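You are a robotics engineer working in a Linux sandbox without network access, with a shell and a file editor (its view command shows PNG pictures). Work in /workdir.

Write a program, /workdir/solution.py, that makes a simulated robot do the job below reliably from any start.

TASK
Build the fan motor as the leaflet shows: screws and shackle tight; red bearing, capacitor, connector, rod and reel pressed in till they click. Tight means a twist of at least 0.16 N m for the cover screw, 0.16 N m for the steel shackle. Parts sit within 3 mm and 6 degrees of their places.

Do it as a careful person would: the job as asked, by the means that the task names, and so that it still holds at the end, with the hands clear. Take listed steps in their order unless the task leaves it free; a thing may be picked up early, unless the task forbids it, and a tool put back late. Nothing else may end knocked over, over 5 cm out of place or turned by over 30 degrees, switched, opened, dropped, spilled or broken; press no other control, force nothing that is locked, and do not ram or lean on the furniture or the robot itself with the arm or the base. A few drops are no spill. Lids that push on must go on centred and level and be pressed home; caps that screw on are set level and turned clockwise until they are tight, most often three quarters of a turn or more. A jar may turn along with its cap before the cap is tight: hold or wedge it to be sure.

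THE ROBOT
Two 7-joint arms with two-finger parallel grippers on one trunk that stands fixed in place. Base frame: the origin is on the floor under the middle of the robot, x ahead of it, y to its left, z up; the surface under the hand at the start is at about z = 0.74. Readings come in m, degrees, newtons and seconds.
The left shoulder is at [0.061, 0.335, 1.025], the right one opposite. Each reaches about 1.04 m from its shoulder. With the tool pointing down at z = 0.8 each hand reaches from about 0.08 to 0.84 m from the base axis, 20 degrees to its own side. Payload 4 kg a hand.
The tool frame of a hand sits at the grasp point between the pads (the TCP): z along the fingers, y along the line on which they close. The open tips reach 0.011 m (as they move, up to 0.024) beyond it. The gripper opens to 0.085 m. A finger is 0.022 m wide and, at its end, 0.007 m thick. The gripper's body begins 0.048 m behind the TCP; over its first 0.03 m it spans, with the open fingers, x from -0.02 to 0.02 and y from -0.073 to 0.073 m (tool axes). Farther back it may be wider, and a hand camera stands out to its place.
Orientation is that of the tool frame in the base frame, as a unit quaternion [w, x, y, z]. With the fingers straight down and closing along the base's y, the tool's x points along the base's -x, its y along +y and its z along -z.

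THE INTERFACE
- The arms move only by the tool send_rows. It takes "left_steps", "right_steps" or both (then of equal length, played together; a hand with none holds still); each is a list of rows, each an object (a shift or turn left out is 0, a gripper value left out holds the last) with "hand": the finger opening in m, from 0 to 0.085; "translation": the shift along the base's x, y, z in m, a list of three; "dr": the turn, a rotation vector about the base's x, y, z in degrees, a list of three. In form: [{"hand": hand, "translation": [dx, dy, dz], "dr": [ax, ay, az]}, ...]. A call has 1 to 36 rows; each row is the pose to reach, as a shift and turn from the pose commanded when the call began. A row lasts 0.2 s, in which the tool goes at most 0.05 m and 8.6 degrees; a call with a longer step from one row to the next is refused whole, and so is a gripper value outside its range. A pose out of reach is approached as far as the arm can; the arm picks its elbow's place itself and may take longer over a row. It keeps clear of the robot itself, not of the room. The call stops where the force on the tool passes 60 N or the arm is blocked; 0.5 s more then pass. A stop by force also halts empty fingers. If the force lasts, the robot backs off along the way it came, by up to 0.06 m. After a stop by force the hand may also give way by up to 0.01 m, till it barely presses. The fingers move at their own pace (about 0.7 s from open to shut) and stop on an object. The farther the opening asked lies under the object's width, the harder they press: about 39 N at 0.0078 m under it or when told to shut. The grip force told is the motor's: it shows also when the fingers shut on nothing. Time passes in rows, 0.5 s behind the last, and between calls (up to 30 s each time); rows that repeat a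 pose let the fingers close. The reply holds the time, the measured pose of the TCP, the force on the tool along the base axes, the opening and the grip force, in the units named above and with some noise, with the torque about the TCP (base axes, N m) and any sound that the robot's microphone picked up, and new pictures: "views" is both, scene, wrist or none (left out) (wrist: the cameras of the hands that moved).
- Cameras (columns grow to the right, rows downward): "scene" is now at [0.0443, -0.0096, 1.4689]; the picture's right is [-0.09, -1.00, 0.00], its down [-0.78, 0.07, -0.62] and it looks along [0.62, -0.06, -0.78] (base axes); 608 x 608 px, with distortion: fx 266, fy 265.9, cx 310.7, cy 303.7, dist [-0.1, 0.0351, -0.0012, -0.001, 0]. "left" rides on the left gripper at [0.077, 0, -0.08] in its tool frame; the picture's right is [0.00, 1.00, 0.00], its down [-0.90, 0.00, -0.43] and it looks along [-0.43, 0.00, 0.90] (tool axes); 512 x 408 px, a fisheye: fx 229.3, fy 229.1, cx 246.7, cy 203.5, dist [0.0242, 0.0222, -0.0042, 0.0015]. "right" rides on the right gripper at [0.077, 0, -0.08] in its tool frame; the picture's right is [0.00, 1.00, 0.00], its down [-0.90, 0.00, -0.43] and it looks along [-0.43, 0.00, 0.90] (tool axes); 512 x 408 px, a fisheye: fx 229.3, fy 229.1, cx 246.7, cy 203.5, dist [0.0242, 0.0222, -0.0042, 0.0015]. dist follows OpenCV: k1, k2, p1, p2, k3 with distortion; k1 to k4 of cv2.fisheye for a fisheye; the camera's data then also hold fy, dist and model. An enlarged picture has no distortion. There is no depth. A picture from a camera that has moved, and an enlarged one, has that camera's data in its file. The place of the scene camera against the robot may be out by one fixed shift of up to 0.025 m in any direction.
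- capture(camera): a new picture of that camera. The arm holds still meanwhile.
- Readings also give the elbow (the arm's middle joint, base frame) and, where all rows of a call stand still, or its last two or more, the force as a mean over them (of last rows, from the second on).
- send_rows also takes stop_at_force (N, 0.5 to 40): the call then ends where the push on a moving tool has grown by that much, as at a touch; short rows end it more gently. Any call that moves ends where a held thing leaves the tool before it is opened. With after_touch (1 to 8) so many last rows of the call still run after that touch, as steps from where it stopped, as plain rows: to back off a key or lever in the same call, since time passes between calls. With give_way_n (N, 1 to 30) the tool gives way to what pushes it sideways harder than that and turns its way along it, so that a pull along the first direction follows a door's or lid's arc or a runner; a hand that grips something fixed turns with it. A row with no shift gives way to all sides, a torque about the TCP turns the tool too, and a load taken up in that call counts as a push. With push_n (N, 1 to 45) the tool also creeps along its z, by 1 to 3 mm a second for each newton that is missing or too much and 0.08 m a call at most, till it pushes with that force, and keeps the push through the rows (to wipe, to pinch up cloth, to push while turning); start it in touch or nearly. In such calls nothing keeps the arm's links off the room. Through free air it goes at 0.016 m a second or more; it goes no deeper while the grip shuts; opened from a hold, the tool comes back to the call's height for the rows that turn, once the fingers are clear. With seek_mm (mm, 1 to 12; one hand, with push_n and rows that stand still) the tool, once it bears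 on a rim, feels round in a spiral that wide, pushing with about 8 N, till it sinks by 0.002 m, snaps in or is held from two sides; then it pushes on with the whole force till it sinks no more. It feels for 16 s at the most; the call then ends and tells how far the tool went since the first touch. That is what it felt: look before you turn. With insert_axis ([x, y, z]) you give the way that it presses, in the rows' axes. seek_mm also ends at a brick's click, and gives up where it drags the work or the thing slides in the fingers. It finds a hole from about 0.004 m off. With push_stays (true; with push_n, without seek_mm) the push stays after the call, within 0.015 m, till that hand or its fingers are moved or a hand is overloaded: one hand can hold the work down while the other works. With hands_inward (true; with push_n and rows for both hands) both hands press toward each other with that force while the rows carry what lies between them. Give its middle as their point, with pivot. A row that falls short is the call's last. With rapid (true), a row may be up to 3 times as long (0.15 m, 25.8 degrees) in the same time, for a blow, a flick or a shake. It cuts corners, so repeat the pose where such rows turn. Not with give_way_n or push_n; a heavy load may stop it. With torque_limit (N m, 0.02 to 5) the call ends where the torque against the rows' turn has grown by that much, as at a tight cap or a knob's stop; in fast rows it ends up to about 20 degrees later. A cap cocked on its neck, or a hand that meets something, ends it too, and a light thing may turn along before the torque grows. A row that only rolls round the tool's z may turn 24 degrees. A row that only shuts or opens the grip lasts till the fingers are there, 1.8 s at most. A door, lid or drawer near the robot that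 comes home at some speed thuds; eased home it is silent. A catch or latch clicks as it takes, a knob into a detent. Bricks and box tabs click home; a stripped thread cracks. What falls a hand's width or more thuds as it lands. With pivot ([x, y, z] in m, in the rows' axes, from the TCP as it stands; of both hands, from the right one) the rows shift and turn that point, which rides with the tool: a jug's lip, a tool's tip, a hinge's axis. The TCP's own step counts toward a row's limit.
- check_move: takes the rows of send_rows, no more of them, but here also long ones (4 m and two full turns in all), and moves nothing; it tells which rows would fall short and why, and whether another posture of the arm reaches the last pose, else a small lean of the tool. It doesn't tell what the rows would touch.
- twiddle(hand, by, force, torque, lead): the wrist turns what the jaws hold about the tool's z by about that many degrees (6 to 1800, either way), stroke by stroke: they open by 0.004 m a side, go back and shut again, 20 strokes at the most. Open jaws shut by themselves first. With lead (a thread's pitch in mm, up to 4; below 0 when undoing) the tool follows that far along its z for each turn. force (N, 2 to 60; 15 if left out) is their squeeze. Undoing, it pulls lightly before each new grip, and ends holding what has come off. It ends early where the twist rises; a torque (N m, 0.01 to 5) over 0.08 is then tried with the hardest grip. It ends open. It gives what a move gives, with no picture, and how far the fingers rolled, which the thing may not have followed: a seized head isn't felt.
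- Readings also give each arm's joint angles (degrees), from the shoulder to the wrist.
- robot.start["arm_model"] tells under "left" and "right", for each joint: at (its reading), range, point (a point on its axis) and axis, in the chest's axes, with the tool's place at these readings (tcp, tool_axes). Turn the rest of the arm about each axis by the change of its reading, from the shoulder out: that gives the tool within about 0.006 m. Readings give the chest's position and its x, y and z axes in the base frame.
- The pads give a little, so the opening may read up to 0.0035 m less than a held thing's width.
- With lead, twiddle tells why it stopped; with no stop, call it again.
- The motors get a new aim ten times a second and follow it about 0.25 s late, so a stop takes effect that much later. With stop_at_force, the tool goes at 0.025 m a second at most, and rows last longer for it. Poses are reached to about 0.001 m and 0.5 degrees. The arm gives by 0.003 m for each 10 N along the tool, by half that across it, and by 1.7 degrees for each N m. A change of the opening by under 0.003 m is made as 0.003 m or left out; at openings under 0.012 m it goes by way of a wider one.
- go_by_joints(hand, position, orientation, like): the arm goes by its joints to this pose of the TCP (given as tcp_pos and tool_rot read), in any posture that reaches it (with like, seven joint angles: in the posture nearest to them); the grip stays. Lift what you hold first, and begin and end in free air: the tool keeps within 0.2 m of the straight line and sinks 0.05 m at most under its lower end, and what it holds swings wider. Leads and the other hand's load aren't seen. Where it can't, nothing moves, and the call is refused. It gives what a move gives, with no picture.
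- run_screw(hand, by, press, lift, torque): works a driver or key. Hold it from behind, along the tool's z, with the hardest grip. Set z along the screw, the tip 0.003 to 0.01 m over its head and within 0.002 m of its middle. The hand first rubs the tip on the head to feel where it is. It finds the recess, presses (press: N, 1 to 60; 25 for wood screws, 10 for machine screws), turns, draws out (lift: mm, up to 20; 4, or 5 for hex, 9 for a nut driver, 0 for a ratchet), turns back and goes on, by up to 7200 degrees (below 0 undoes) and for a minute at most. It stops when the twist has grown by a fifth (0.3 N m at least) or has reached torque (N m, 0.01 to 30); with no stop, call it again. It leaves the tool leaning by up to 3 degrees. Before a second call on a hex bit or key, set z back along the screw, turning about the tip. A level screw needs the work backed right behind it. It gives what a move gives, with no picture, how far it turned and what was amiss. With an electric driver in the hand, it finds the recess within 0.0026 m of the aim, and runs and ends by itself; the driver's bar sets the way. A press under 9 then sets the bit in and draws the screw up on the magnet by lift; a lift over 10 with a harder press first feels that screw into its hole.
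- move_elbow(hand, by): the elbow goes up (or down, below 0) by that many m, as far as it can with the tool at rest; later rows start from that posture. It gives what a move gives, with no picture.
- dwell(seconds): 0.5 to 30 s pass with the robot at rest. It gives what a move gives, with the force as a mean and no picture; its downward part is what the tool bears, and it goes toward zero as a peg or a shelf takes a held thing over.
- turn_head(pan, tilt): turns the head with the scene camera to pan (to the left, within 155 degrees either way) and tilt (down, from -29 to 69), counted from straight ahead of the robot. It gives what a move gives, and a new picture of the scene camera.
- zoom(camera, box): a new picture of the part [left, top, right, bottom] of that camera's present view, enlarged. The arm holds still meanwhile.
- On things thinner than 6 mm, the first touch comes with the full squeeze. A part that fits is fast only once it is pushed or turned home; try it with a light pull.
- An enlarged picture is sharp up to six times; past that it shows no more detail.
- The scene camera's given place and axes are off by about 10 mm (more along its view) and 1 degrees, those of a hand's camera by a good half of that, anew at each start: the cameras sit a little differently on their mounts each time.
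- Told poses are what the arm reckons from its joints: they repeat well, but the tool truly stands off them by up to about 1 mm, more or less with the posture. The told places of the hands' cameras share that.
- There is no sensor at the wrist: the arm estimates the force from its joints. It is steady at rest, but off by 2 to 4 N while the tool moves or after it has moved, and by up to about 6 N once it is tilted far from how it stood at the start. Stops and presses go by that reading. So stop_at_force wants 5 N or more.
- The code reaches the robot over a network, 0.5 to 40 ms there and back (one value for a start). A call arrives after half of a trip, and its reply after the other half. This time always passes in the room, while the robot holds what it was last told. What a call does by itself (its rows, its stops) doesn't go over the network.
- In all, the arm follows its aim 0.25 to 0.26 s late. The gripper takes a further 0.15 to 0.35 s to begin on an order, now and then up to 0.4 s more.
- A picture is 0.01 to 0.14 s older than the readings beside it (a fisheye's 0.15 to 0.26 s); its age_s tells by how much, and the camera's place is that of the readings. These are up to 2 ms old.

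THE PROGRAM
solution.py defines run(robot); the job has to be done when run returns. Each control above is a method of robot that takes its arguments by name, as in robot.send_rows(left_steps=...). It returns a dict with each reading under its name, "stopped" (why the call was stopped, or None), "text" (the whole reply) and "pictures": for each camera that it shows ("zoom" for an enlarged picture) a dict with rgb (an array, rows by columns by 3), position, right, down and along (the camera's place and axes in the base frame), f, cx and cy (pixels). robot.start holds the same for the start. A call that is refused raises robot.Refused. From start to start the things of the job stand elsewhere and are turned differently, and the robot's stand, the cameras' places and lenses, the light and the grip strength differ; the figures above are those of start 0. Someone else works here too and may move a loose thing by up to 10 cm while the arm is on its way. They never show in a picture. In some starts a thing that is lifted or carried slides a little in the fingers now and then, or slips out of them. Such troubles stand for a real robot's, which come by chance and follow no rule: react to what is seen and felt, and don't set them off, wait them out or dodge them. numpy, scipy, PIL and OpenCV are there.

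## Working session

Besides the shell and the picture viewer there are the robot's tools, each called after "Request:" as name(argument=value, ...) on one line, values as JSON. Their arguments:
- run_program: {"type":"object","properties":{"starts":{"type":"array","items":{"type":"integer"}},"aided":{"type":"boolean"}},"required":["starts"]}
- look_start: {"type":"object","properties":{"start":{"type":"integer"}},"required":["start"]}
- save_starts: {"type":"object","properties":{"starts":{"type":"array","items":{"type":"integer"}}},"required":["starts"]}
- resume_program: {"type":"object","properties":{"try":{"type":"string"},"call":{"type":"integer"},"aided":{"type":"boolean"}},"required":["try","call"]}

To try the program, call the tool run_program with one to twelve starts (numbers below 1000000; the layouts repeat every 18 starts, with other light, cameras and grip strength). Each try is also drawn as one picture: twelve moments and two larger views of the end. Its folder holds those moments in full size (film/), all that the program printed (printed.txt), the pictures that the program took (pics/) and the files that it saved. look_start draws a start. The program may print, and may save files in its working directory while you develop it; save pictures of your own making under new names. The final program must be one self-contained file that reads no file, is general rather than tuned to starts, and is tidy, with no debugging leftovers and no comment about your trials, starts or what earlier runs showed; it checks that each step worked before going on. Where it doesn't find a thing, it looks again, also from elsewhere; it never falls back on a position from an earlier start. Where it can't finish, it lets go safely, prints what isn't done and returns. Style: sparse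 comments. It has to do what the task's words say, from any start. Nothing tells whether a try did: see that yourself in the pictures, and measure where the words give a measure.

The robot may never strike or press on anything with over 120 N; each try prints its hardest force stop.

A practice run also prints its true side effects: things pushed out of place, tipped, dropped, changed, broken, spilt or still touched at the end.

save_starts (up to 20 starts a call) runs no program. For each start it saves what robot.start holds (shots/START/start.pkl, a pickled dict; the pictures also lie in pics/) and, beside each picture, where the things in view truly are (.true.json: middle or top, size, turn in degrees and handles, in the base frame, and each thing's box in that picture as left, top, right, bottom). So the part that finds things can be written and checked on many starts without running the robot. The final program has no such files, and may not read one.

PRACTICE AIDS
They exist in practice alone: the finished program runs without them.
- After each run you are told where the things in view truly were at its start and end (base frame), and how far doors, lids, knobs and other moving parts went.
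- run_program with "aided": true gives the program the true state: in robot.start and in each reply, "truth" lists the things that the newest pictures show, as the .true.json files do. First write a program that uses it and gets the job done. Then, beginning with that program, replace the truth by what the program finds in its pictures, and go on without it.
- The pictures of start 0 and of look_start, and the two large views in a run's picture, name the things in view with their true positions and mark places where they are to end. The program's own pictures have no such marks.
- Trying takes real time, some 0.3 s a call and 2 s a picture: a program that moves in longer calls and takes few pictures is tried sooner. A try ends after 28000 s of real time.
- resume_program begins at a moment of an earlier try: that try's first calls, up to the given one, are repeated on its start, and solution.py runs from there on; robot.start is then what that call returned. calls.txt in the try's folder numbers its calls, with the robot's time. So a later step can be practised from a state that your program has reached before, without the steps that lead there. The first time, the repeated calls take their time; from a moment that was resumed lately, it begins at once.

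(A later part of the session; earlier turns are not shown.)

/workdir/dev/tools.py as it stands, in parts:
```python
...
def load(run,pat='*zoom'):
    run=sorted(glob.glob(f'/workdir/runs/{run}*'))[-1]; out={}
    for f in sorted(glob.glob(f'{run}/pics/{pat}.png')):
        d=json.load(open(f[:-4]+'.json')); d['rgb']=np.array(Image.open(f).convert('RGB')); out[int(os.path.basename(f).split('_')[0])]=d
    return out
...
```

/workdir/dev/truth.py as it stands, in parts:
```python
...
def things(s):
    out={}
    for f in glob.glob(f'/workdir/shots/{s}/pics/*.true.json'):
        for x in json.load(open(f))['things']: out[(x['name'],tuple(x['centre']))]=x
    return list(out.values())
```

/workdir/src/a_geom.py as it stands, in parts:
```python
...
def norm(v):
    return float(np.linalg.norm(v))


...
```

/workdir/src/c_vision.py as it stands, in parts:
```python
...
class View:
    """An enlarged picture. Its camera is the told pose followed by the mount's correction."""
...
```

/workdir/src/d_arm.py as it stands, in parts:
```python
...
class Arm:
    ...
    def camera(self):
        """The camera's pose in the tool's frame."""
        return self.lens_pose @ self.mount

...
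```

```bash
cd /workdir; cat src/c_vision.py src/d_arm.py; cat dev/hdr.py dev/tools.py dev/truth.py dev/mont.py
```

```text
# ---------------------------------------------------------------- pictures and model fitting

class View:
    """An enlarged picture. Its camera is the told pose followed by the mount's correction."""

    def __init__(self, picture, mount=Pose(), blockers=None):
        axes = np.array([picture[k] for k in ("right", "down", "along")], float).T
        self.told = Pose(np.array(picture["position"]) * 1000, Rotation.from_matrix(axes).as_matrix())
        self.camera = self.told @ mount
        self.f, self.centre = picture["f"], np.array([picture["cx"], picture["cy"]])
        self.rgb = np.asarray(picture["rgb"])
        self.blockers = blockers
        self.size = np.array(self.rgb.shape[1::-1])
        self.slopes = {}

    def project(self, points):
        local = (points - self.camera.p) @ self.camera.R
        return local[..., :2] / np.maximum(local[..., 2:], 1) * self.f + self.centre

    def ray(self, pixels):
        pixels = (np.asarray(pixels, float) - self.centre) / self.f
        return np.concatenate([pixels, np.ones_like(pixels[..., :1])], -1) @ self.camera.R.T

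    def on_plane(self, pixels, z):
        ray = self.ray(pixels)
        return self.camera.p + ray * (z - self.camera.p[2]) / ray[..., 2:]

    def scale(self, point):
        """Pixels per millimetre at a point."""
        return self.f / ((point - self.camera.p) @ self.camera.R[:, 2])

    def sees(self, points, margin=3):
        pixels = self.project(points)
        seen = ((pixels > margin) & (pixels < self.size - 1 - margin)).all(1)
        if self.blockers is not None and len(points):
            seen &= ~hidden(points, self.camera.p, self.blockers)
        return seen

    def slope(self, blur):
        """Colour gradients along columns and rows, in units of the picture's grain."""
        if blur not in self.slopes:
            tone = cv2.GaussianBlur(np.log(self.rgb.astype(np.float32) + 25), (0, 0), blur)
            both = [cv2.Sobel(tone, cv2.CV_32F, k, 1 - k) for k in (1, 0)]
            grain = np.median(np.sqrt((both[0][::3, ::3] ** 2 + both[1][::3, ::3] ** 2).sum(2)))
            self.slopes[blur] = [g / max(grain, 0.04 / blur) for g in both]
        return self.slopes[blur]

    def edges(self, shape, pose):
        """The visible edge points of a shape: their indices, places, pixels and normals in the picture."""
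        shown = shape.outline(pose.inv()(self.camera.p))
        shown = shown[self.sees(pose(shape.points[shown]))]
        points = pose(shape.points[shown])
        pixels = self.project(points)
        along = self.project(points + shape.tangents[shown] @ pose.R.T) - pixels
        weights = np.linalg.norm(along, axis=1) * shape.lengths[shown] / self.scale(pose.p)
        return shown, points, pixels, unit(along)[:, ::-1] * [1, -1], weights

    def contrast(self, pixels, normals, offsets, blur):
        """The gradient across each edge, less that along it, at offsets along its normal."""
        at = (pixels[:, None] + offsets[:, None] * normals[:, None]).astype(np.float32)
        gx, gy = (cv2.remap(g, at, None, cv2.INTER_CUBIC) for g in self.slope(blur))
        nx, ny = normals[:, 0, None, None], normals[:, 1, None, None]
        across, along = (np.linalg.norm(g, axis=2) for g in (gx * nx + gy * ny, gy * nx - gx * ny))
        return np.maximum(across - 1.5 * along, 0), across


def edge_maps(view, zoom):
    """For eight directions, how near each pixel of the shrunk picture is to an edge across that direction."""
    gx, gy = view.slope(1.0 if zoom > 0.4 else 2.0)
    xx, xy, yy = (gx * gx).sum(2), (gx * gy).sum(2), (gy * gy).sum(2)
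    grid = np.mgrid[:view.size[1], :view.size[0]].astype(np.float32)
    maps = []
    for a in np.radians(np.arange(8) * 22.5):
        c, s = float(np.cos(a)), float(np.sin(a))
        power = np.maximum(c * c * xx + 2 * c * s * xy + s * s * yy, 0)
        across, along = np.sqrt(power), np.sqrt(np.maximum(xx + yy - power, 0))
        ahead, behind = (cv2.remap(across, grid[1] + k * c, grid[0] + k * s, cv2.INTER_LINEAR) for k in (1, -1))
        clean = np.maximum(across - along, 0) ** 2 * (across >= np.maximum(ahead, behind))
        ridge = cv2.dilate(clean / (clean + 25), np.ones((2 * int(0.9 / zoom) + 1,) * 2, np.uint8))
        maps.append(cv2.GaussianBlur(cv2.resize(ridge, None, fx=zoom, fy=zoom, interpolation=cv2.INTER_AREA), (0, 0), 0.9))
    maps = np.array(maps)
    return maps - np.array([cv2.blur(m, (15, 15)) for m in maps]) * 0.5


def sweep(view, shape, poses, span, cell):
    """Slides each pose by up to span over the picture. Returns the best places with their scores, best first."""
    zoom = min(1.0, 1 / (cell * view.scale(poses[0](shape.middle))))
    steps = int(np.ceil(span * view.scale(poses[0](shape.middle)) * zoom))
    maps = np.pad(edge_maps(view, zoom), ((0, 0), (steps, steps + 1), (steps, steps + 1)))
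    found = []
    for pose in poses:
        _, _, pixels, normals, weights = view.edges(shape, pose)
        if weights.sum() < shape.radius:
            continue
        every = len(weights) // 200 + 1
        channels = np.round(np.degrees(np.arctan2(normals[:, 1], normals[:, 0])) / 22.5).astype(int) % 8
        cells = np.round((pixels + 0.5) * zoom - 0.5).astype(int)
        score = sum(w * maps[k, v:v + 2 * steps + 1, u:u + 2 * steps + 1]
                    for w, k, (u, v) in zip(weights[::every], channels[::every], cells[::every]))
        shift = (np.array(np.unravel_index(score.argmax(), score.shape))[::-1] - steps) / zoom
        middle = pose(shape.middle)
        place = view.on_plane(view.project(middle) + shift, middle[2])
        found.append((score.max() / (weights[::every].sum() + shape.radius / every), pose + (place - middle)))
    return sorted(found, key=lambda f: -f[0])


def match_edges(view, shape, pose, reach):
    """For each visible edge point: the offset (mm) of the likeliest picture edge, its weight and its Jacobian."""
    shown, points, pixels, normals, weights = view.edges(shape, pose)
    if len(shown) < 3:
        return shown[:0], np.zeros(0), np.zeros(0), np.zeros((0, 3)), np.zeros((0, 3))
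    scale = view.scale(pose(shape.middle))
    span = max(reach * scale, 2.0)
    step = max(0.5, span / 16)
    offsets = np.arange(-np.ceil(span / step) - 1, np.ceil(span / step) + 2) * step
    clean, across = view.contrast(pixels, normals, offsets, 1.0 if step < 1 else 2.0)
    middle = across[:, 1:-1]
    peaks = (middle >= across[:, :-2]) & (middle > across[:, 2:])
    strength = peaks * clean[:, 1:-1] ** 2 / (clean[:, 1:-1] ** 2 + 25)
    k = np.argmax(strength * np.exp(-(offsets[1:-1] / span) ** 2), axis=1)
    rows = np.arange(len(k))
    a, b, c = (across[rows, k + j] for j in range(3))
    found = offsets[k + 1] + step * np.clip((a - c) / (2 * np.minimum(a - 2 * b + c, -1e-6)), -1, 1)
    local = (points - view.camera.p) @ view.camera.R
    pull = np.c_[normals, -np.einsum("ij,ij->i", normals, local[:, :2] / local[:, 2:])] * view.f / local[:, 2:]
    return shown, found / scale, weights * strength[rows, k], pull @ view.camera.R.T / scale, points


def support(views, shape, pose, slack=0.3):
    """The share of a shape's visible edges that the pictures show."""
    got = total = 0.0
    for view in views:
        _, offsets, weights, _, _ = match_edges(view, shape, pose, slack)
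        limit = max(slack, 1.2 / view.scale(pose.p))
        got += weights @ np.exp(-(offsets / limit) ** 2)
        total += view.edges(shape, pose)[4].sum()
    return got / max(total, 1e-6)


def refine(views, shape, pose, reach=2.0, firm=(0, 0, 0, 0, 0, 0), rounds=7):
    """Fits a pose to the edges. firm holds the start's weight for turns about and shifts along the base axes."""
    start = pose
    firm = np.array(firm, float) * np.repeat([shape.radius ** 2, 1], 3)
    damping = 0.05 * np.repeat([shape.radius ** 2, 1], 3)
    for window in np.geomspace(reach, min(reach, 0.4), rounds):
        middle = pose(shape.middle)
        found = [match_edges(view, shape, pose, window) for view in views]
        offsets, weights, pulls, points = (np.concatenate([f[k] for f in found]) for k in range(1, 5))
        jacobian = np.c_[np.cross(points - middle, pulls), pulls]
        drift = np.r_[np.radians(rotvec(pose.R @ start.R.T)), middle - start(shape.middle)]
        step = np.zeros(6)
        for width in (0.7, 0.45, 0.3):
            w = weights / (1 + ((offsets - jacobian @ step) / (width * window)) ** 2) ** 2
            step = np.linalg.solve(jacobian.T * w @ jacobian + np.diag(firm + damping),
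                                   jacobian.T * w @ offsets - firm * drift)
        pose = pose.turned(Rotation.from_rotvec(step[:3]).as_matrix(), middle) + step[3:]
    return pose


def calibrate(views, shape, pose, mount, reach):
    """Fits the mount of a hand's camera along with the pose of a level thing that all views show."""
    for window in np.geomspace(reach, 0.4, 8):
        rows, offsets, weights = [], [], []
        for view in views:
            view.camera = camera = view.told @ mount
            _, found, weight, pulls, points = match_edges(view, shape, pose, window)
            rows.append(np.c_[np.cross(points - pose.p, pulls)[:, 2], pulls,
                              -np.cross(points - camera.p, pulls) @ camera.R, -pulls @ camera.R])
            offsets.append(found)
            weights.append(weight)
        jacobian, offsets, weights = map(np.concatenate, (rows, offsets, weights))
        step = np.zeros(10)
        for width in (1, 0.6, 0.4):
            w = weights / (1 + ((offsets - jacobian @ step) / (width * window)) ** 2) ** 2
            step = np.linalg.solve(jacobian.T * w @ jacobian + 0.01 * np.eye(10), jacobian.T * w @ offsets)
        pose = pose.turned(turn(Z, np.degrees(step[0])), pose.p) + step[1:4]
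        mount = mount @ Pose(step[7:], Rotation.from_rotvec(step[4:7]).as_matrix())
    for view in views:
        view.camera = view.told @ mount
    return pose, mount
# ---------------------------------------------------------------- arms

class Trouble(Exception):
    """A step did not work."""


DOWN = np.diag([-1.0, 1.0, -1.0])
SIDES = {"left": 1, "right": -1}


def tool_turn(yaw, pointing=-Z):
    return swing(-Z, pointing) @ turn(Z, yaw) @ DOWN


def tool_yaw(R):
    return bearing_of((swing(R[:, 2], -Z) @ R @ DOWN)[:, 0])


def window(lens, local, radius):
    """The box of a camera's picture that holds a ball, given in the camera's frame."""
    middle, half = local[:2] / local[2], radius / local[2]
    rim = np.c_[middle + half * np.array([(-1, 0), (0, -1), (1, 0), (0, 1)]), np.ones(4)]
    K = np.array([[lens["f"], 0, lens["cx"]], [0, lens.get("fy", lens["f"]), lens["cy"]], [0, 0, 1]])
    project = cv2.fisheye.projectPoints if lens.get("model") == "fisheye" else cv2.projectPoints
    pixels = project(rim[None], np.zeros(3), np.zeros(3), K, np.array(lens.get("dist", np.zeros(4)), float))[0]
    size = np.array(lens["rgb"].shape[1::-1])
    corners = np.clip(pixels.reshape(4, 2)[[0, 1, 2, 3], [0, 1, 0, 1]], 0, np.tile(size, 2))
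    if local[2] < 10 or min(corners[2:] - corners[:2]) < 12:
        raise Trouble("the place is out of the camera's view")
    return [int(round(c)) for c in corners]


class Arm:
    def __init__(self, robot, side, readings):
        self.robot, self.side, self.readings = robot, side, readings
        self.lens = robot.start["pictures"][side]
        self.lens_pose = self.pose.inv() @ View(self.lens).told
        self.mount = Pose()
        self.aim = self.pose
        model = robot.start["arm_model"][side]
        self.shoulder = (np.array(model["point"][1]) + robot.start["chest position"]) * 1000
        self.roll_sign = -np.sign(np.dot(model["axis"][6], model["tool_axes"][2]))

    def read(self, name):
        return np.array(self.readings[f"{self.side}_{name}"], float)

    @property
    def pose(self):
        return Pose(self.read("tcp_pos") * 1000, Rotation.from_quat(np.roll(self.read("tool_rot"), -1)).as_matrix())

    @property
    def width(self):
        return float(self.read("gripper_width")) * 1000

    @property
    def camera(self):
        """The camera's pose in the tool's frame."""
        return self.lens_pose @ self.mount

    def call(self, name, **arguments):
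        try:
            reply = getattr(self.robot, name)(**arguments)
        except self.robot.Refused as refusal:
            raise Trouble(f"{name} was refused: {refusal}")
        self.readings.update(reply)
        return reply

    def roll(self, pose):
        """About where the last joint stands at a pose, counted like the tool's yaw."""
        return wrap(tool_yaw(pose.R) - bearing_of(pose.p - self.shoulder) - 180)

    def route(self, goals, step=45, swivel=7.5):
        """Poses through the goals, turning the way round that the wrist allows."""
        poses, start = [], self.aim
        joint = self.roll_sign * self.read("joint angles")[6]
        roll = joint + wrap(self.roll(start) - joint)
        for goal in goals:
            yaw = tool_yaw(start.R)
            by = wrap(tool_yaw(goal.R) - yaw)
            roll += by - wrap(bearing_of(goal.p - self.shoulder) - bearing_of(start.p - self.shoulder))
            if abs(roll) > 180 and abs(by) > 25 or abs(roll) > 215:
                by, roll = by + wrap(roll) - roll, wrap(roll)

            def at(share):
                pointing = start.R[:, 2] + share * (goal.R[:, 2] - start.R[:, 2])
                return Pose(start.p + share * (goal.p - start.p), tool_turn(yaw + share * by, pointing))

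            turning = 12 * max(norm(rotvec(at((i + 1) / 12).R @ at(i / 12).R.T)) for i in range(12))
            count = int(np.ceil(max(norm(goal.p - start.p) / step, turning / swivel, 1)))
            poses += [at((i + 1) / count) for i in range(count)]
            start = goal
        return poses

    @staticmethod
    def rows(start, poses, width=None):
        rows = [{"translation": ((q.p - start.p) / 1000).tolist(), "dr": rotvec(q.R @ start.R.T).tolist()}
                for q in poses]
        return rows if width is None else [dict(row, hand=float(np.clip(width, 0, 85)) / 1000) for row in rows]

    def send(self, poses, width=None, **options):
        reply = self.call("send_rows", **{self.side + "_steps": self.rows(self.aim, poses, width)}, **options)
        astray = norm(self.pose.p - poses[-1].p) > 15 or norm(rotvec(self.pose.R @ poses[-1].R.T)) > 6
        self.aim = self.pose if reply["stopped"] or astray or "push_n" in options else poses[-1]
        return reply

    def move(self, *goals, width=None, step=45, **options):
        poses = self.route(goals, step) + [goals[-1]]
        for first in range(0, len(poses), 30):
            reply = self.send(poses[first:first + 30], width, **options)
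            if reply["stopped"]:
                break
        return reply

    def settle(self, goal, sway=(1, 1, 1), within=0.3):
        """Reaches a pose closely: a fading sway frees the joints from sticking."""
        for _ in range(3):
            fading = [goal + np.multiply(sway, a) for a in (1.6, -1.3, 1, -0.75, 0.5, -0.25, 0, 0)]
            self.send(self.route([goal], 20)[:-1] + fading)
            self.aim = self.pose
            if norm(self.pose.p - goal.p) < within:
                break

    def grip(self, width):
        return self.send([self.aim], width)

    def aiming(self, point, distance, R):
        """The tool's pose whose camera looks straight at a point."""
        return Pose(point - R @ self.camera(distance * Z), R)

    def view(self, point, radius, blockers=None):
        local = (self.pose @ self.camera).inv()(point)
        reply = self.call("zoom", camera=self.side, box=window(self.lens, local, radius))
        return View(reply["pictures"]["zoom"], self.mount, blockers)
import glob,json,sys,os,pickle,time
for _f in sorted(glob.glob('/workdir/src/*.py')): exec(compile(open(_f).read(),_f,'exec'))
np.set_printoptions(precision=2,suppress=True,linewidth=200)
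M3={k:Pose(*v) for k,v in pickle.load(open('/workdir/dev/m3.pkl','rb')).items()}
PL=dict(lower=[433,-90,766],top=[528,-365,770],strip=[394,-300,760],reel=[394,-390,770],shackle=[394,-445,777],cap=[487,-233,760],con=[299,-178,754],spacer=[414,-231,756],blue=[584,-90,757],red=[584,-25,757],rod=[584,-215,820],bracket=[384,60,763],stator=[554,90,800],ring=[404,210,759],canopy=[567,315,789],driver=[337,-365,767])
PL={k:np.array(v,float) for k,v in PL.items()}
LOG=[]
def keep(tag,arm,v,**k):
    LOG.append(dict(tag=tag,side=arm.side,pic=dict(rgb=v.rgb,position=v.told.p/1000,right=v.told.R[:,0],down=v.told.R[:,1],along=v.told.R[:,2],f=v.f,cx=v.centre[0],cy=v.centre[1]),readings={k:x for k,x in arm.readings.items() if k not in('pictures','text','truth','arm_model')},**k))
    pickle.dump(LOG[-1],open(f'k{len(LOG):03d}.pkl','wb')); return v
class _R:
    def __init__(s,robot,start): s._r=robot; s.start=start
    def __getattr__(s,k): return getattr(s._r,k)
def arms(robot,n=3):
    st=robot.start
    if 'arm_model' not in st or 'left' not in st.get('pictures',{}):
        st=pickle.load(open(f'/workdir/shots/{n}/start.pkl','rb'))
    r=_R(robot,st); rd=dict(st); L,R=Arm(r,'left',rd),Arm(r,'right',rd); rd.update(robot.start); L.aim=L.pose; R.aim=R.pose
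    if n==3: L.mount,R.mount=M3['left'],M3['right']
    return L,R
def truth(A,*names):
    for t in A.readings.get('truth',[]) if isinstance(A.readings.get('truth'),list) else A.readings.get('truth',{}).get('things',[]):
        if any(n in t['name'] for n in names): print('   T',t['name'],t['centre'],t['yaw'],t['tilt'],t['foot_top_z'])
def say(tag,A,r=None):
    ex=[l for l in r['text'].split('\n') if not l.startswith(('left','right','chest','head','t:'))] if r else ''
    print(tag,A.pose.p,'F',A.read('wrist_force'),'T',A.read('torque'),'w',round(A.width,1),A.read('grasp_force'),r and r['stopped'],ex)
def look(A,name,pose,others=(),firm=(1e4,1e4,0,0,0,5),reach=2,rad=None,at=None):
    S=SHAPES[name]; bl=np.concatenate([A.pose(hand_triangles(A.width))]+[q(SHAPES[n].triangles) for n,q in others])
    v=keep(name,A,A.view(pose(S.middle) if at is None else at,rad or S.radius+8,bl),pose=(pose.p,pose.R),others=[(n,q.p,q.R) for n,q in others])
    q=refine([v],S,pose,reach,firm); LOG[-1]['fit']=(q.p,q.R); pickle.dump(LOG[-1],open(f'k{len(LOG):03d}.pkl','wb'))
    print('  look',name,q.p,'d',q.p-pose.p,'tilt %.2f yaw %.2f sup %.2f'%(q.tilt,q.yaw,support([v],S,q))); return q
def settle(A,g,**k):
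    A.settle(g,**k); print('  settle',A.pose.p-g.p,rotvec(A.pose.R@g.R.T))
def job(A,name,pose,level,width,goal,entry,yaw=90,yaw2=None,others=(),high=1020,depth=1.5,force=8):
    print('==',name); Rm=tool_turn(yaw); g=lambda q:Pose(q.p+Z*(level+finger_tip(width)),Rm)
    A.move(Pose(np.r_[A.pose.p[:2],high],A.pose.R),Pose(np.r_[g(pose).p[:2],high],Rm),g(pose)+Z*70,width=width+18)
    pose=look(A,name,pose,reach=3,firm=(1e4,1e4,0,0,0,1e4))
    A.move(g(pose)+Z*5,step=20); settle(A,g(pose),sway=(1,1,.5)); say('grip',A,A.grip(width-10))
    rel=A.pose.inv()@pose; A.move(A.aim+Z*40,step=20)
    hov=goal@rel.inv()+Z*(entry+20)
    A.move(Pose(np.r_[A.pose.p[:2],max(high,hov.p[2])],A.pose.R),Pose(np.r_[hov.p[:2],max(high,hov.p[2])],hov.R),hov)
    held=look(A,name,A.pose@rel,firm=(.1,.1,0,0,0,1)); rel=A.pose.inv()@held
    G=goal@rel.inv(); settle(A,G+Z*(entry+3)); say('insert',A,A.move(G-Z*depth,stop_at_force=force,step=5)); print('  at',(A.pose@rel).p); truth(A,name)
    return rel
import glob,json,sys,os,pickle,time
from PIL import Image,ImageDraw
for _f in sorted(glob.glob('/workdir/src/*.py')): exec(compile(open(_f).read(),_f,'exec'))
sys.path.insert(0,'/workdir/dev')
from mont import mont
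np.set_printoptions(precision=2,suppress=True,linewidth=200)
def load(run,pat='*zoom'):
    run=sorted(glob.glob(f'/workdir/runs/{run}*'))[-1]; out={}
    for f in sorted(glob.glob(f'{run}/pics/{pat}.png')):
        d=json.load(open(f[:-4]+'.json')); d['rgb']=np.array(Image.open(f).convert('RGB')); out[int(os.path.basename(f).split('_')[0])]=d
    return out
def overlay(view,items,k=1,label=''):
    im=cv2.resize(view.rgb,None,fx=k,fy=k,interpolation=cv2.INTER_CUBIC)
    for shape,pose in items:
        _,_,px,n,_=view.edges(shape,pose)
        for p in (px+.5)*k-.5: cv2.circle(im,tuple(int(v) for v in p*16),10,(255,0,255),-1,cv2.LINE_AA,4)
    cv2.putText(im,label,(4,18),0,.6,(255,255,0),1,cv2.LINE_AA)
    return im
def plane_img(view,o,u,v,half,size=600,grid=10):
    g=(np.arange(size)-size/2)*2*half/size
    P=np.array(o)+g[None,:,None]*u-g[:,None,None]*v
    im=cv2.remap(view.rgb,view.project(P).astype(np.float32),None,cv2.INTER_CUBIC)
    ov=im.copy()
    for t in np.arange(-(half//grid)*grid,half+.01,grid):
        q=int(round(size/2+t*size/2/half))
        cv2.line(ov,(q,0),(q,size),(0,255,255)); cv2.line(ov,(0,q),(size,q),(0,255,255))
    im=cv2.addWeighted(im,.7,ov,.3,0)
    for t in np.arange(-(half//grid)*grid,half+.01,grid):
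        q=int(round(size/2+t*size/2/half))
        cv2.putText(im,f'{t:g}',(q-8,12),0,.35,(255,255,0)); cv2.putText(im,f'{-t:g}',(0,q+3),0,.35,(255,255,0))
    return im
PL=dict(lower=[427,-90,766],top=[522,-365,770],strip=[394,-300,760],reel=[394,-390,770],shackle=[394,-445,777],cap=[487,-233,760],con=[299,-178,754],spacer=[414,-231,756],blue=[584,-90,757],red=[584,-25,757],rod=[584,-215,820],bracket=[384,60,763],stator=[554,90,800],ring=[404,210,759],canopy=[567,315,789],driver=[337,-365,767])
M3={k:Pose(*v) for k,v in pickle.load(open('/workdir/dev/m3.pkl','rb')).items()}
def tune(views,prof,extra,pose,sides=48,spacing=3,smooth=(),wins=(2.5,2,1.5,1,.7,.5,.4,.4),fixed=(),anchor=None,show=True):
    prof=np.array(prof,float)
    for w in wins:
        S=Shape(spacing,lathe(prof,sides,smooth),*extra); ne=len(S.solids[0].edges)
        rz=np.c_[np.hypot(*S.points[:,:2].T),S.points[:,2]]
        ring=np.argmin(np.linalg.norm(rz[:,None]-prof,axis=2),1)
        n=len(prof); J=[];O=[];W=[]
        for v in views:
            sh,o,wt,pull,pts=match_edges(v,S,pose,w)
            j=np.zeros((len(sh),2*n+2)); j[:,-2:]=pull[:,:2]
            for i,s in enumerate(sh):
                if S.source[s]>=ne: continue
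                rad=pose.R@unit(flat(S.points[s]))
                if abs(S.tangents[s]@np.cross(Z,unit(flat(S.points[s]))))>.7:
                    j[i,2*ring[s]]=pull[i]@rad; j[i,2*ring[s]+1]=pull[i]@pose.R[:,2]
                else:
                    e=S.solids[0].edges[S.source[s]]
                    ab=[np.argmin(np.linalg.norm(prof-[np.hypot(*q[:2]),q[2]],axis=1)) for q in e[:2]]
                    t=norm(S.points[s]-e[0])/norm(e[1]-e[0])
                    j[i,2*ab[0]]=(1-t)*pull[i]@rad; j[i,2*ab[1]]=t*pull[i]@rad
            J.append(j);O.append(o);W.append(wt)
        J,O,W=map(np.concatenate,(J,O,W)); x=np.zeros(2*n+2); reg=np.full(2*n+2,1.0)
        for i in range(n):
            if prof[i,0]==0 or i in fixed: reg[2*i:2*i+2]=1e6
        for k in (1,.5,.3):
            ww=W/(1+((O-J@x)/(k*w))**2)**2
            x=np.linalg.solve(J.T*ww@J+np.diag(reg),J.T*ww@O)
        prof+=x[:-2].reshape(n,2); pose=pose+np.r_[x[-2:],0]
    info=np.diag(J.T*ww@J)[:-2].reshape(n,2)
    if show: print('pose',pose.p,' '.join(f'({r:.2f},{z:.2f})[{a:.0f},{b:.0f}]' for (r,z),(a,b) in zip(prof,info)))
    return prof,pose,Shape(spacing,lathe(prof,sides,smooth),*extra)
def kept(run):
    run=sorted(glob.glob(f'/workdir/runs/{run}*'))[-1]
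    return [pickle.load(open(f,'rb')) for f in sorted(glob.glob(run+'/k*.pkl'))]
def tcp(e,side=None):
    s=side or e['side']; r=e['readings']; return Pose(np.array(r[s+'_tcp_pos'])*1000,Rotation.from_quat(np.roll(r[s+'_tool_rot'],-1)).as_matrix())
def side(d,o,half,m,size=512,grid=10):
    v=View(d,m); u=unit(np.cross(np.array(o)-v.camera.p,Z)); return plane_img(v,o,u,Z,half,size,grid)
def topv(d,o,half,m,size=512,grid=10): return plane_img(View(d,m),o,X,Y,half,size,grid)
def pfit(views,build,x,poses,spacing,wins=(2,1.5,1,.7,.5,.4,.4),slide=3.0,vfirm=None):
    """fit shape parameters; each view's pose may shift a little"""
    x=np.array(x,float); poses=list(poses); p0=[q.p.copy() for q in poses]
    ed=lambda x:np.concatenate([s.edges for s in build(*x)])
    for w in wins:
        S=Shape(spacing,*build(*x)); E=ed(x); e=E[S.source]
        t=(np.linalg.norm(S.points-e[:,0],axis=1)/np.maximum(np.linalg.norm(e[:,1]-e[:,0],axis=1),1e-9))[:,None]
        dP=np.stack([(lambda d:d[:,0]*(1-t)+d[:,1]*t)((ed(x+.01*np.eye(len(x))[i])-E)[S.source])/.01 for i in range(len(x))],2)
        n=len(x); J=[];O=[];W=[]
        for i,(v,q) in enumerate(zip(views,poses)):
            sh,o,wt,pull,pts=match_edges(v,S,q,w)
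            j=np.zeros((len(sh),n+3*len(views))); j[:,:n]=np.einsum('ij,ijk->ik',pull@q.R,dP[sh]); j[:,n+3*i:n+3*i+3]=pull
            J.append(j);O.append(o);W.append(wt)
        J,O,W=map(np.concatenate,(J,O,W)); d=np.zeros(J.shape[1]); reg=np.r_[np.full(n,.5),np.full(3*len(views),slide)]
        dr=np.r_[np.zeros(n),np.concatenate([q.p-p for q,p in zip(poses,p0)])]
        for k in (1,.5,.3):
            ww=W/(1+((O-J@d)/(k*w))**2)**2
            d=np.linalg.solve(J.T*ww@J+np.diag(reg),J.T*ww@O-reg*dr)
        x+=d[:n]; poses=[q+d[n+3*i:n+3*i+3] for i,q in enumerate(poses)]
    print(' '.join(f'{a}={b:.2f}[{c:.0f}]' for a,b,c in zip(build.__code__.co_varnames,x,np.diag(J.T*ww@J))), 'shift',np.mean([q.p-p for q,p in zip(poses,p0)],0))
    return Shape(spacing,*build(*x)),poses
def showk(run,ids,mounts,cols=3,size=512):
    K=kept(run); o=[]
    for i in ids:
        e=K[i]; v=View(e['pic'],mounts[e['side']]); w=e['readings'][e['side']+'_gripper_width']*1000
        v.blockers=np.concatenate([tcp(e)(hand_triangles(w))]+[Pose(p,R)(SHAPES[n].triangles) for n,p,R in e.get('others',[])])
        o.append(overlay(v,[(SHAPES[e['tag']],Pose(*e['fit']))] if 'fit' in e else [],1,f"{i} {e['tag']}"))
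    mont(o,cols=cols,size=size)
import json,glob,numpy as np
def things(s):
    out={}
    for f in glob.glob(f'/workdir/shots/{s}/pics/*.true.json'):
        for x in json.load(open(f))['things']: out[(x['name'],tuple(x['centre']))]=x
    return list(out.values())
import sys,glob,numpy as np
from PIL import Image,ImageDraw
def mont(files,out='/tmp/m.png',cols=3,size=512):
    rows=(len(files)+cols-1)//cols
    M=Image.new('RGB',(cols*size,rows*size))
    for i,f in enumerate(files):
        im=Image.open(f).convert('RGB') if isinstance(f,str) else Image.fromarray(f)
        k=size/max(im.size); im=im.resize((int(im.size[0]*k),int(im.size[1]*k)),Image.LANCZOS)
        if isinstance(f,str): ImageDraw.Draw(im).text((3,3),f.split('/')[-1],fill=(255,255,0))
        M.paste(im,(i%cols*size,i//cols*size))
    M.save(out)
if __name__=='__main__':
    run=sorted(glob.glob(f'/workdir/runs/{sys.argv[1]}*'))[-1]
    cols,size=int(sys.argv[2]),int(sys.argv[3])
    fs=[]
    for a in sys.argv[4:]:
        if '-' in a and a[0].isdigit():
            lo,hi=map(int,a.split('-'))
            for i in range(lo,hi+1): fs+=sorted(glob.glob(f'{run}/pics/{i:03d}_*.png'))
        elif a.isdigit(): fs+=sorted(glob.glob(f'{run}/pics/{int(a):03d}_*.png'))
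        else: fs+=sorted(glob.glob(f'{run}/{a}'))
    mont(fs,cols=cols,size=size)
```

```bash
cd /workdir; cat > /tmp/t1.py <<'E'
import sys; sys.path.insert(0,'dev')
from truth import *
T=things(3)
for t in T: print({k:v for k,v in t.items() if k not in('box',)})
E
python /tmp/t1.py | cut -c1-260; ls shots/3/pics; ls runs | tail -3
```

```text
{'name': 'rotor ring', 'centre': [0.404, 0.21, 0.759], 'size': [0.148, 0.148, 0.014], 'yaw': -90.0, 'tilt': 0, 'foot_top_z': [0.752, 0.766]}
{'name': 'copper stator', 'centre': [0.554, 0.09, 0.802], 'size': [0.119, 0.119, 0.094], 'yaw': -90.0, 'tilt': 0, 'foot_top_z': [0.754, 0.849]}
{'name': 'brass spacer', 'centre': [0.414, -0.231, 0.756], 'size': [0.023, 0.022, 0.008], 'yaw': -7.0, 'tilt': 0, 'foot_top_z': [0.752, 0.76]}
{'name': 'blue bearing', 'centre': [0.584, -0.09, 0.757], 'size': [0.035, 0.035, 0.011], 'yaw': -90.0, 'tilt': 0, 'foot_top_z': [0.752, 0.763]}
{'name': 'top motor cover', 'centre': [0.522, -0.365, 0.769], 'size': [0.172, 0.173, 0.035], 'yaw': -90.0, 'tilt': 0, 'foot_top_z': [0.752, 0.787]}
{'name': 'white bracket', 'centre': [0.384, 0.06, 0.763], 'size': [0.084, 0.084, 0.019], 'yaw': -90.0, 'tilt': 0, 'foot_top_z': [0.754, 0.773]}
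{'name': 'brown canopy', 'centre': [0.567, 0.315, 0.789], 'size': [0.102, 0.102, 0.078], 'yaw': 169.0, 'tilt': 12, 'foot_top_z': [0.738, 0.839]}
{'name': 'red bearing', 'centre': [0.584, -0.025, 0.757], 'size': [0.032, 0.032, 0.01], 'yaw': -90.0, 'tilt': 0, 'foot_top_z': [0.752, 0.762]}
{'name': 'yellow capacitor', 'centre': [0.487, -0.233, 0.76], 'size': [0.017, 0.036, 0.026], 'yaw': 24.0, 'tilt': 90, 'foot_top_z': [0.752, 0.769]}
{'name': 'green connector', 'centre': [0.299, -0.178, 0.754], 'size': [0.013, 0.028, 0.018], 'yaw': -180.0, 'tilt': 67, 'foot_top_z': [0.74, 0.768]}
{'name': 'short down rod', 'centre': [0.584, -0.215, 0.821], 'size': [0.027, 0.027, 0.139], 'yaw': -90.0, 'tilt': 0, 'foot_top_z': [0.752, 0.891]}
{'name': 'steel shackle', 'centre': [0.394, -0.445, 0.777], 'size': [0.03, 0.029, 0.05], 'yaw': -90.0, 'tilt': 0, 'foot_top_z': [0.752, 0.802]}
{'name': 'rubber reel', 'centre': [0.394, -0.39, 0.769], 'size': [0.033, 0.036, 0.033], 'yaw': -90.0, 'tilt': 0, 'foot_top_z': [0.752, 0.785]}
{'name': 'cross screwdriver', 'centre': [0.337, -0.365, 0.767], 'size': [0.204, 0.034, 0.031], 'yaw': -90.0, 'tilt': 0, 'foot_top_z': [0.752, 0.783], 'handles': [[0.337, -0.309, 0.767]]}
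{'name': 'lower motor cover', 'centre': [0.427, -0.09, 0.766], 'size': [0.172, 0.173, 0.029], 'yaw': -90.0, 'tilt': 0, 'foot_top_z': [0.752, 0.781]}
{'name': 'fan job board', 'centre': [0.469, -0.09, 0.754], 'size': [0.78, 0.32, 0.028], 'yaw': -90.0, 'tilt': 0, 'foot_top_z': [0.74, 0.768]}
000_left.json
000_left.png
000_left.true.json
000_right.json
000_right.png
000_right.true.json
000_scene.json
000_scene.png
000_scene.true.json
022_start3
023_start3
024_start3
```

View /workdir/start0/pics/000_scene.png

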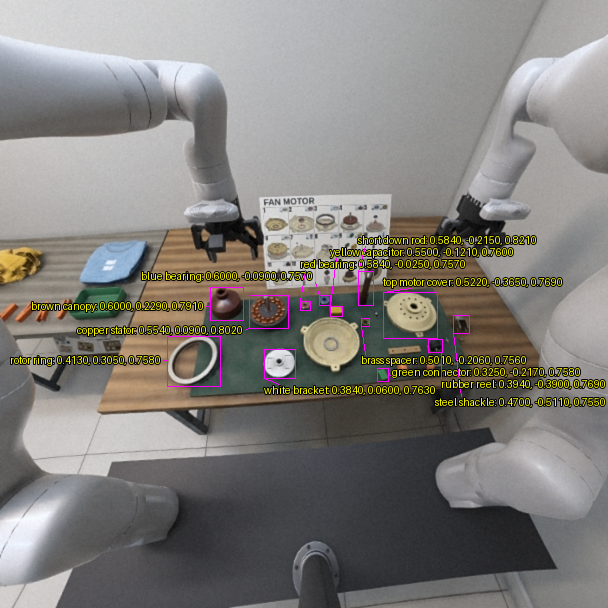

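```bash
cd /workdir; cat > /tmp/t1.py <<'E'
import sys; sys.path.insert(0,'dev')
from truth import *
home={'rotor ring':(-65,300),'copper stator':(85,180),'blue bearing':(115,0),'top motor cover':(53,-275),'white bracket':(-85,150),'brown canopy':(95,325),'red bearing':(115,65),'short down rod':(115,-125),'steel shackle':(-75,-355),'rubber reel':(-75,-300),'cross screwdriver':(-132,-275),'lower motor cover':(-42,0)}
for s in range(18):
    T=things(s)
    b=[t for t in T if 'board' in t['name']]
    if b: B=np.array(b[0]['centre'][:2])*1000; by=b[0]['yaw']
    else:
        t=[t for t in T if 'stator' in t['name']][0]; B=np.array(t['centre'][:2])*1000-home[t['name']]; by=None
    o=[]
    for t in T:
        c=np.array(t['centre'])*1000; n=t['name']
        if 'board' in n: continue
        if n in home and np.linalg.norm(c[:2]-B-home[n])<2.5 and t['tilt']<1: continue
        o.append(f"{n.split()[-1] if 'bearing' not in n else n.split()[0]}({c[0]-B[0]:.0f},{c[1]-B[1]:.0f},{c[2]:.0f} t{t['tilt']:.0f} y{t['yaw']:.0f})")
    print(s,B,by,' '.join(o))
E
python /tmp/t1.py; cat runs/024_start3/*.txt | head -0; ls runs/024_start3; head -c 1500 shots/3/pics/000_scene.true.json
```

```text
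0 [469. -90.] None ring(-56,395,758 t9 y176) spacer(32,-116,756 t0 y-141) blue(131,0,757 t0 y28) canopy(131,319,791 t0 y13) screw(56,-159,755 t78 y-123) screw(-53,-353,755 t78 y-64) screw(-53,-410,743 t78 y8) capacitor(81,-31,760 t90 y25) connector(-144,-127,758 t90 y89) shackle(1,-421,755 t90 y175)
1 [419. 110.] None ring(-102,341,759 t0 y123) spacer(-168,-24,750 t39 y5) blue(79,11,757 t0 y4) red(-7,182,757 t0 y178) screw(-147,18,755 t78 y-105) screw(-75,-210,760 t0 y-90) screw(60,-384,755 t78 y-88) capacitor(-100,-408,748 t90 y91) connector(22,-126,758 t90 y-179) reel(-33,-448,757 t180 y-2)
2 [469.  60.] None ring(-67,352,759 t0 y-92) spacer(112,-27,756 t0 y170) blue(47,-122,757 t0 y-59) canopy(102,346,791 t0 y26) screw(-153,-12,756 t77 y126) screw(-51,-234,756 t77 y77) screw(27,-383,756 t77 y-144) capacitor(190,-85,753 t0 y4) connector(-83,-152,758 t90 y78)
3 [469. -90.] -90.0 spacer(-55,-141,756 t0 y-7) canopy(98,405,789 t12 y169) capacitor(18,-143,760 t90 y24) connector(-170,-88,754 t67 y-180)
4 [419. -90.] None ring(-106,343,759 t0 y78) spacer(183,-100,744 t180 y-54) blue(77,-78,757 t0 y15) canopy(113,318,791 t0 y-177) screw(-167,-144,748 t128 y-175) screw(-67,-277,755 t78 y-156) screw(-106,-408,743 t78 y-33) capacitor(72,-12,760 t90 y32) connector(-158,-65,758 t90 y180) reel(-1,-449,757 t158 y-178)
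5 [519.  10.] None ring(-67,375,759 t0 y18) spacer(186,-133,744 t180 y-83) blue(-73,-119,757 t0 y-82) bracket(-80,157,763 t0 y92) canopy(155,398,786 t8 y76) red(-43,239,757 t0 y101) screw(-76,-345,755 t78 y104) capacitor(108,-5,760 t90 y32) connector(-178,23,749 t0 y-169) shackle(9,-423,755 t90 y173)
6 [519. -90.] None ring(-96,310,759 t0 y17) spacer(72,-96,756 t0 y-87) blue(151,-52,757 t0 y-67) canopy(141,405,786 t9 y-11) screw(-168,-55,743 t78 y-78) capacitor(-174,15,748 t90 y107) connector(-182,96,749 t0 y-167) shackle(-70,-373,766 t90 y-40)
7 [488.  13.] None ring(-96,374,759 t0 y-5) spacer(-66,-161,756 t0 y-164) blue(43,-146,757 t0 y17) cover(34,-278,769 t0 y-90) bracket(-104,147,763 t0 y-90) canopy(76,322,791 t0 y-90) red(96,62,757 t0 y-90) screw(-192,-373,743 t78 y157) screw(-94,-213,760 t0 y-90) screw(-94,-248,760 t0 y-90) capacitor(-108,-140,760 t90 y25) connector(-191,-93,753 t90 y163) rod(96,-128,821 t0 y-90) shackle(-94,-358,777 t0 y-90) reel(-94,-303,769 t0 y-90)
8 [619. -40.] -90.0 ring(-92,308,759 t0 y1) spacer(-168,-45,750 t40 y-119) blue(86,-59,757 t0 y87) red(-10,190,757 t0 y-24) capacitor(159,-71,760 t90 y11) connector(-156,-138,758 t90 y114) shackle(-79,-387,766 t90 y-103)
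9 [569.  10.] None ring(-108,382,757 t8 y69) spacer(30,-142,756 t0 y110) blue(77,-71,757 t0 y10) canopy(153,382,786 t9 y162) red(-65,229,757 t0 y20) screw(-169,-74,743 t78 y56) capacitor(126,-78,760 t90 y29) connector(-73,-128,758 t90 y5) shackle(10,-400,763 t64 y-175)
10 [519.  60.] None ring(-49,357,759 t0 y-179) spacer(115,-55,756 t0 y-90) blue(115,23,757 t0 y-27) bracket(-42,205,762 t3 y-7) canopy(94,369,791 t0 y178) red(115,82,757 t0 y-44) screw(-131,-124,756 t77 y127) screw(-75,-210,760 t0 y-90) screw(-75,-245,760 t0 y-90) capacitor(33,-158,760 t90 y24) connector(-63,-132,758 t90 y-38)
11 [469. -40.] -90.0 ring(-87,370,759 t0 y-11) spacer(-173,12,744 t0 y-119) blue(139,-71,757 t0 y76) bracket(-48,177,762 t5 y120) canopy(148,389,786 t9 y31) capacitor(-154,-131,760 t90 y-177) connector(-180,-56,746 t90 y170)
12 [419.  10.] None spacer(97,-76,756 t0 y-119) canopy(112,356,791 t0 y-173) red(112,80,757 t0 y72) screw(-147,43,755 t78 y62) screw(56,-381,755 t78 y-82) capacitor(35,-150,760 t90 y23) connector(-175,-26,749 t180 y-176)
13 [469.  60.] -90.0 ring(-104,373,759 t9 y130) spacer(105,-81,756 t0 y-2) bracket(-41,160,762 t5 y-5) canopy(127,334,791 t0 y-168) capacitor(-169,-84,756 t90 y-180) connector(-105,-125,761 t0 y-90) shackle(34,-397,764 t59 y-179)
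14 [519.  10.] -90.0 ring(-73,385,759 t0 y81) spacer(159,38,756 t0 y-42) blue(-168,187,753 t32 y81) bracket(-36,167,762 t4 y96) canopy(169,365,787 t9 y161) capacitor(74,-78,760 t90 y29) connector(140,-31,758 t90 y-3) shackle(-76,-368,766 t90 y-7)
15 [569. 110.] -90.0 spacer(147,-165,756 t0 y-3) blue(152,44,757 t0 y-147) canopy(94,374,791 t0 y-176) red(84,82,757 t0 y115) capacitor(152,-69,760 t90 y1) connector(25,-121,758 t90 y-160)
16 [619. -40.] None spacer(159,63,756 t0 y94) blue(83,-8,757 t0 y-136) canopy(97,388,791 t0 y116) screw(-155,-30,756 t77 y102) capacitor(-58,-139,760 t90 y24) connector(59,-152,758 t90 y105)
17 [519. -90.] None ring(-68,338,759 t0 y-91) spacer(-108,-141,756 t0 y16) blue(83,-14,757 t0 y108) bracket(-42,190,762 t3 y-106) canopy(120,343,791 t0 y-88) screw(-75,-210,760 t0 y-90) screw(-75,-245,760 t0 y-90) capacitor(11,-137,760 t90 y26) connector(-168,87,754 t90 y-180)
calls.txt
film
film.png
k001.pkl
k002.pkl
k003.pkl
k004.pkl
k005.pkl
k006.pkl
pics
printed.txt
solution.py
{"time_s": 0.0, "things": [{"name": "rotor ring", "centre": [0.404, 0.21, 0.759], "size": [0.148, 0.148, 0.014], "yaw": -90.0, "tilt": 0, "foot_top_z": [0.752, 0.766], "box": [178, 331, 239, 387]}, {"name": "copper stator", "centre": [0.554, 0.09, 0.802], "size": [0.119, 0.119, 0.094], "yaw": -90.0, "tilt": 0, "foot_top_z": [0.754, 0.849], "box": [234, 283, 278, 320]}, {"name": "brass spacer", "centre": [0.414, -0.231, 0.756], "size": [0.023, 0.022, 0.008], "yaw": -7.0, "tilt": 0, "foot_top_z": [0.752, 0.76], "box": [377, 337, 385, 346]}, {"name": "blue bearing", "centre": [0.584, -0.09, 0.757], "size": [0.035, 0.035, 0.011], "yaw": -90.0, "tilt": 0, "foot_top_z": [0.752, 0.763], "box": [314, 287, 327, 298]}, {"name": "top motor cover", "centre": [0.522, -0.365, 0.769], "size":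 [0.172, 0.173, 0.035], "yaw": -90.0, "tilt": 0, "foot_top_z": [0.752, 0.787], "box": [386, 279, 447, 332]}, {"name": "white bracket", "centre": [0.384, 0.06, 0.763], "size": [0.084, 0.084, 0.019], "yaw": -90.0, "tilt": 0, "foot_top_z": [0.754, 0.773], "box": [251, 344, 285, 376]}, {"name": "brown canopy", "centre": [0.567, 0.315, 0.789], "size": [0.102, 0.102, 0.078], "yaw": 169.0, "tilt": 12, "foot_top_z": [0.738, 0.839], "box": [158, 287, 198, 325]}, {"name": "red bearing", "centre": [0.584, -0.025, 0.757], "size": [0.032, 0.032, 0.01], "yaw": -90.0, "tilt": 0, "foot_top_z": [0.752, 0.762], "box": [292, 290, 303, 300]}, {"name": "yellow capacitor", "centre": [0.487, -0.233, 0.76], "size": [0.017, 0.0
```

```bash
cd /workdir; python - <<'E'
import sys; sys.path.insert(0,'dev')
from tools import *
out=[]
for s in (0,1,5,8,13,15):
    st=pickle.load(open(f'shots/{s}/start.pkl','rb')); p=st['pictures']['scene']
    v=View(p)
    g=np.mgrid[1100:-100:-3,1100:-1100:-3].transpose(1,2,0)
    P=np.concatenate([g,np.full(g.shape[:2]+(1,),740)],2).astype(float)
    loc=(P-v.camera.p)@v.camera.R
    K=np.array([[p['f'],0,p['cx']],[0,p['fy'],p['cy']],[0,0,1]])
    px=cv2.projectPoints(loc.reshape(-1,1,3),np.zeros(3),np.zeros(3),K,np.array(p['dist']))[0].reshape(*g.shape).astype(np.float32)
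    im=cv2.remap(v.rgb,px,None,cv2.INTER_CUBIC)
    for y in range(-1000,1001,200): cv2.putText(im,str(y),(int((1100-y)/3)-10,12),0,.35,(255,255,0)); cv2.line(im,(int((1100-y)/3),14),(int((1100-y)/3),400),(0,255,255))
    for x in range(0,1001,200): cv2.putText(im,str(x),(0,int((1100-x)/3)),0,.35,(255,255,0))
    out.append(im)
Image.fromarray(np.vstack([np.hstack(out[i:i+2]) for i in (0,2,4)])).save('/tmp/m.png')
E
cat runs/024_start3/calls.txt | tail -3
```

```text
448 731.3 s send_rows
449 732.5 s send_rows
450 732.5 s zoom
```

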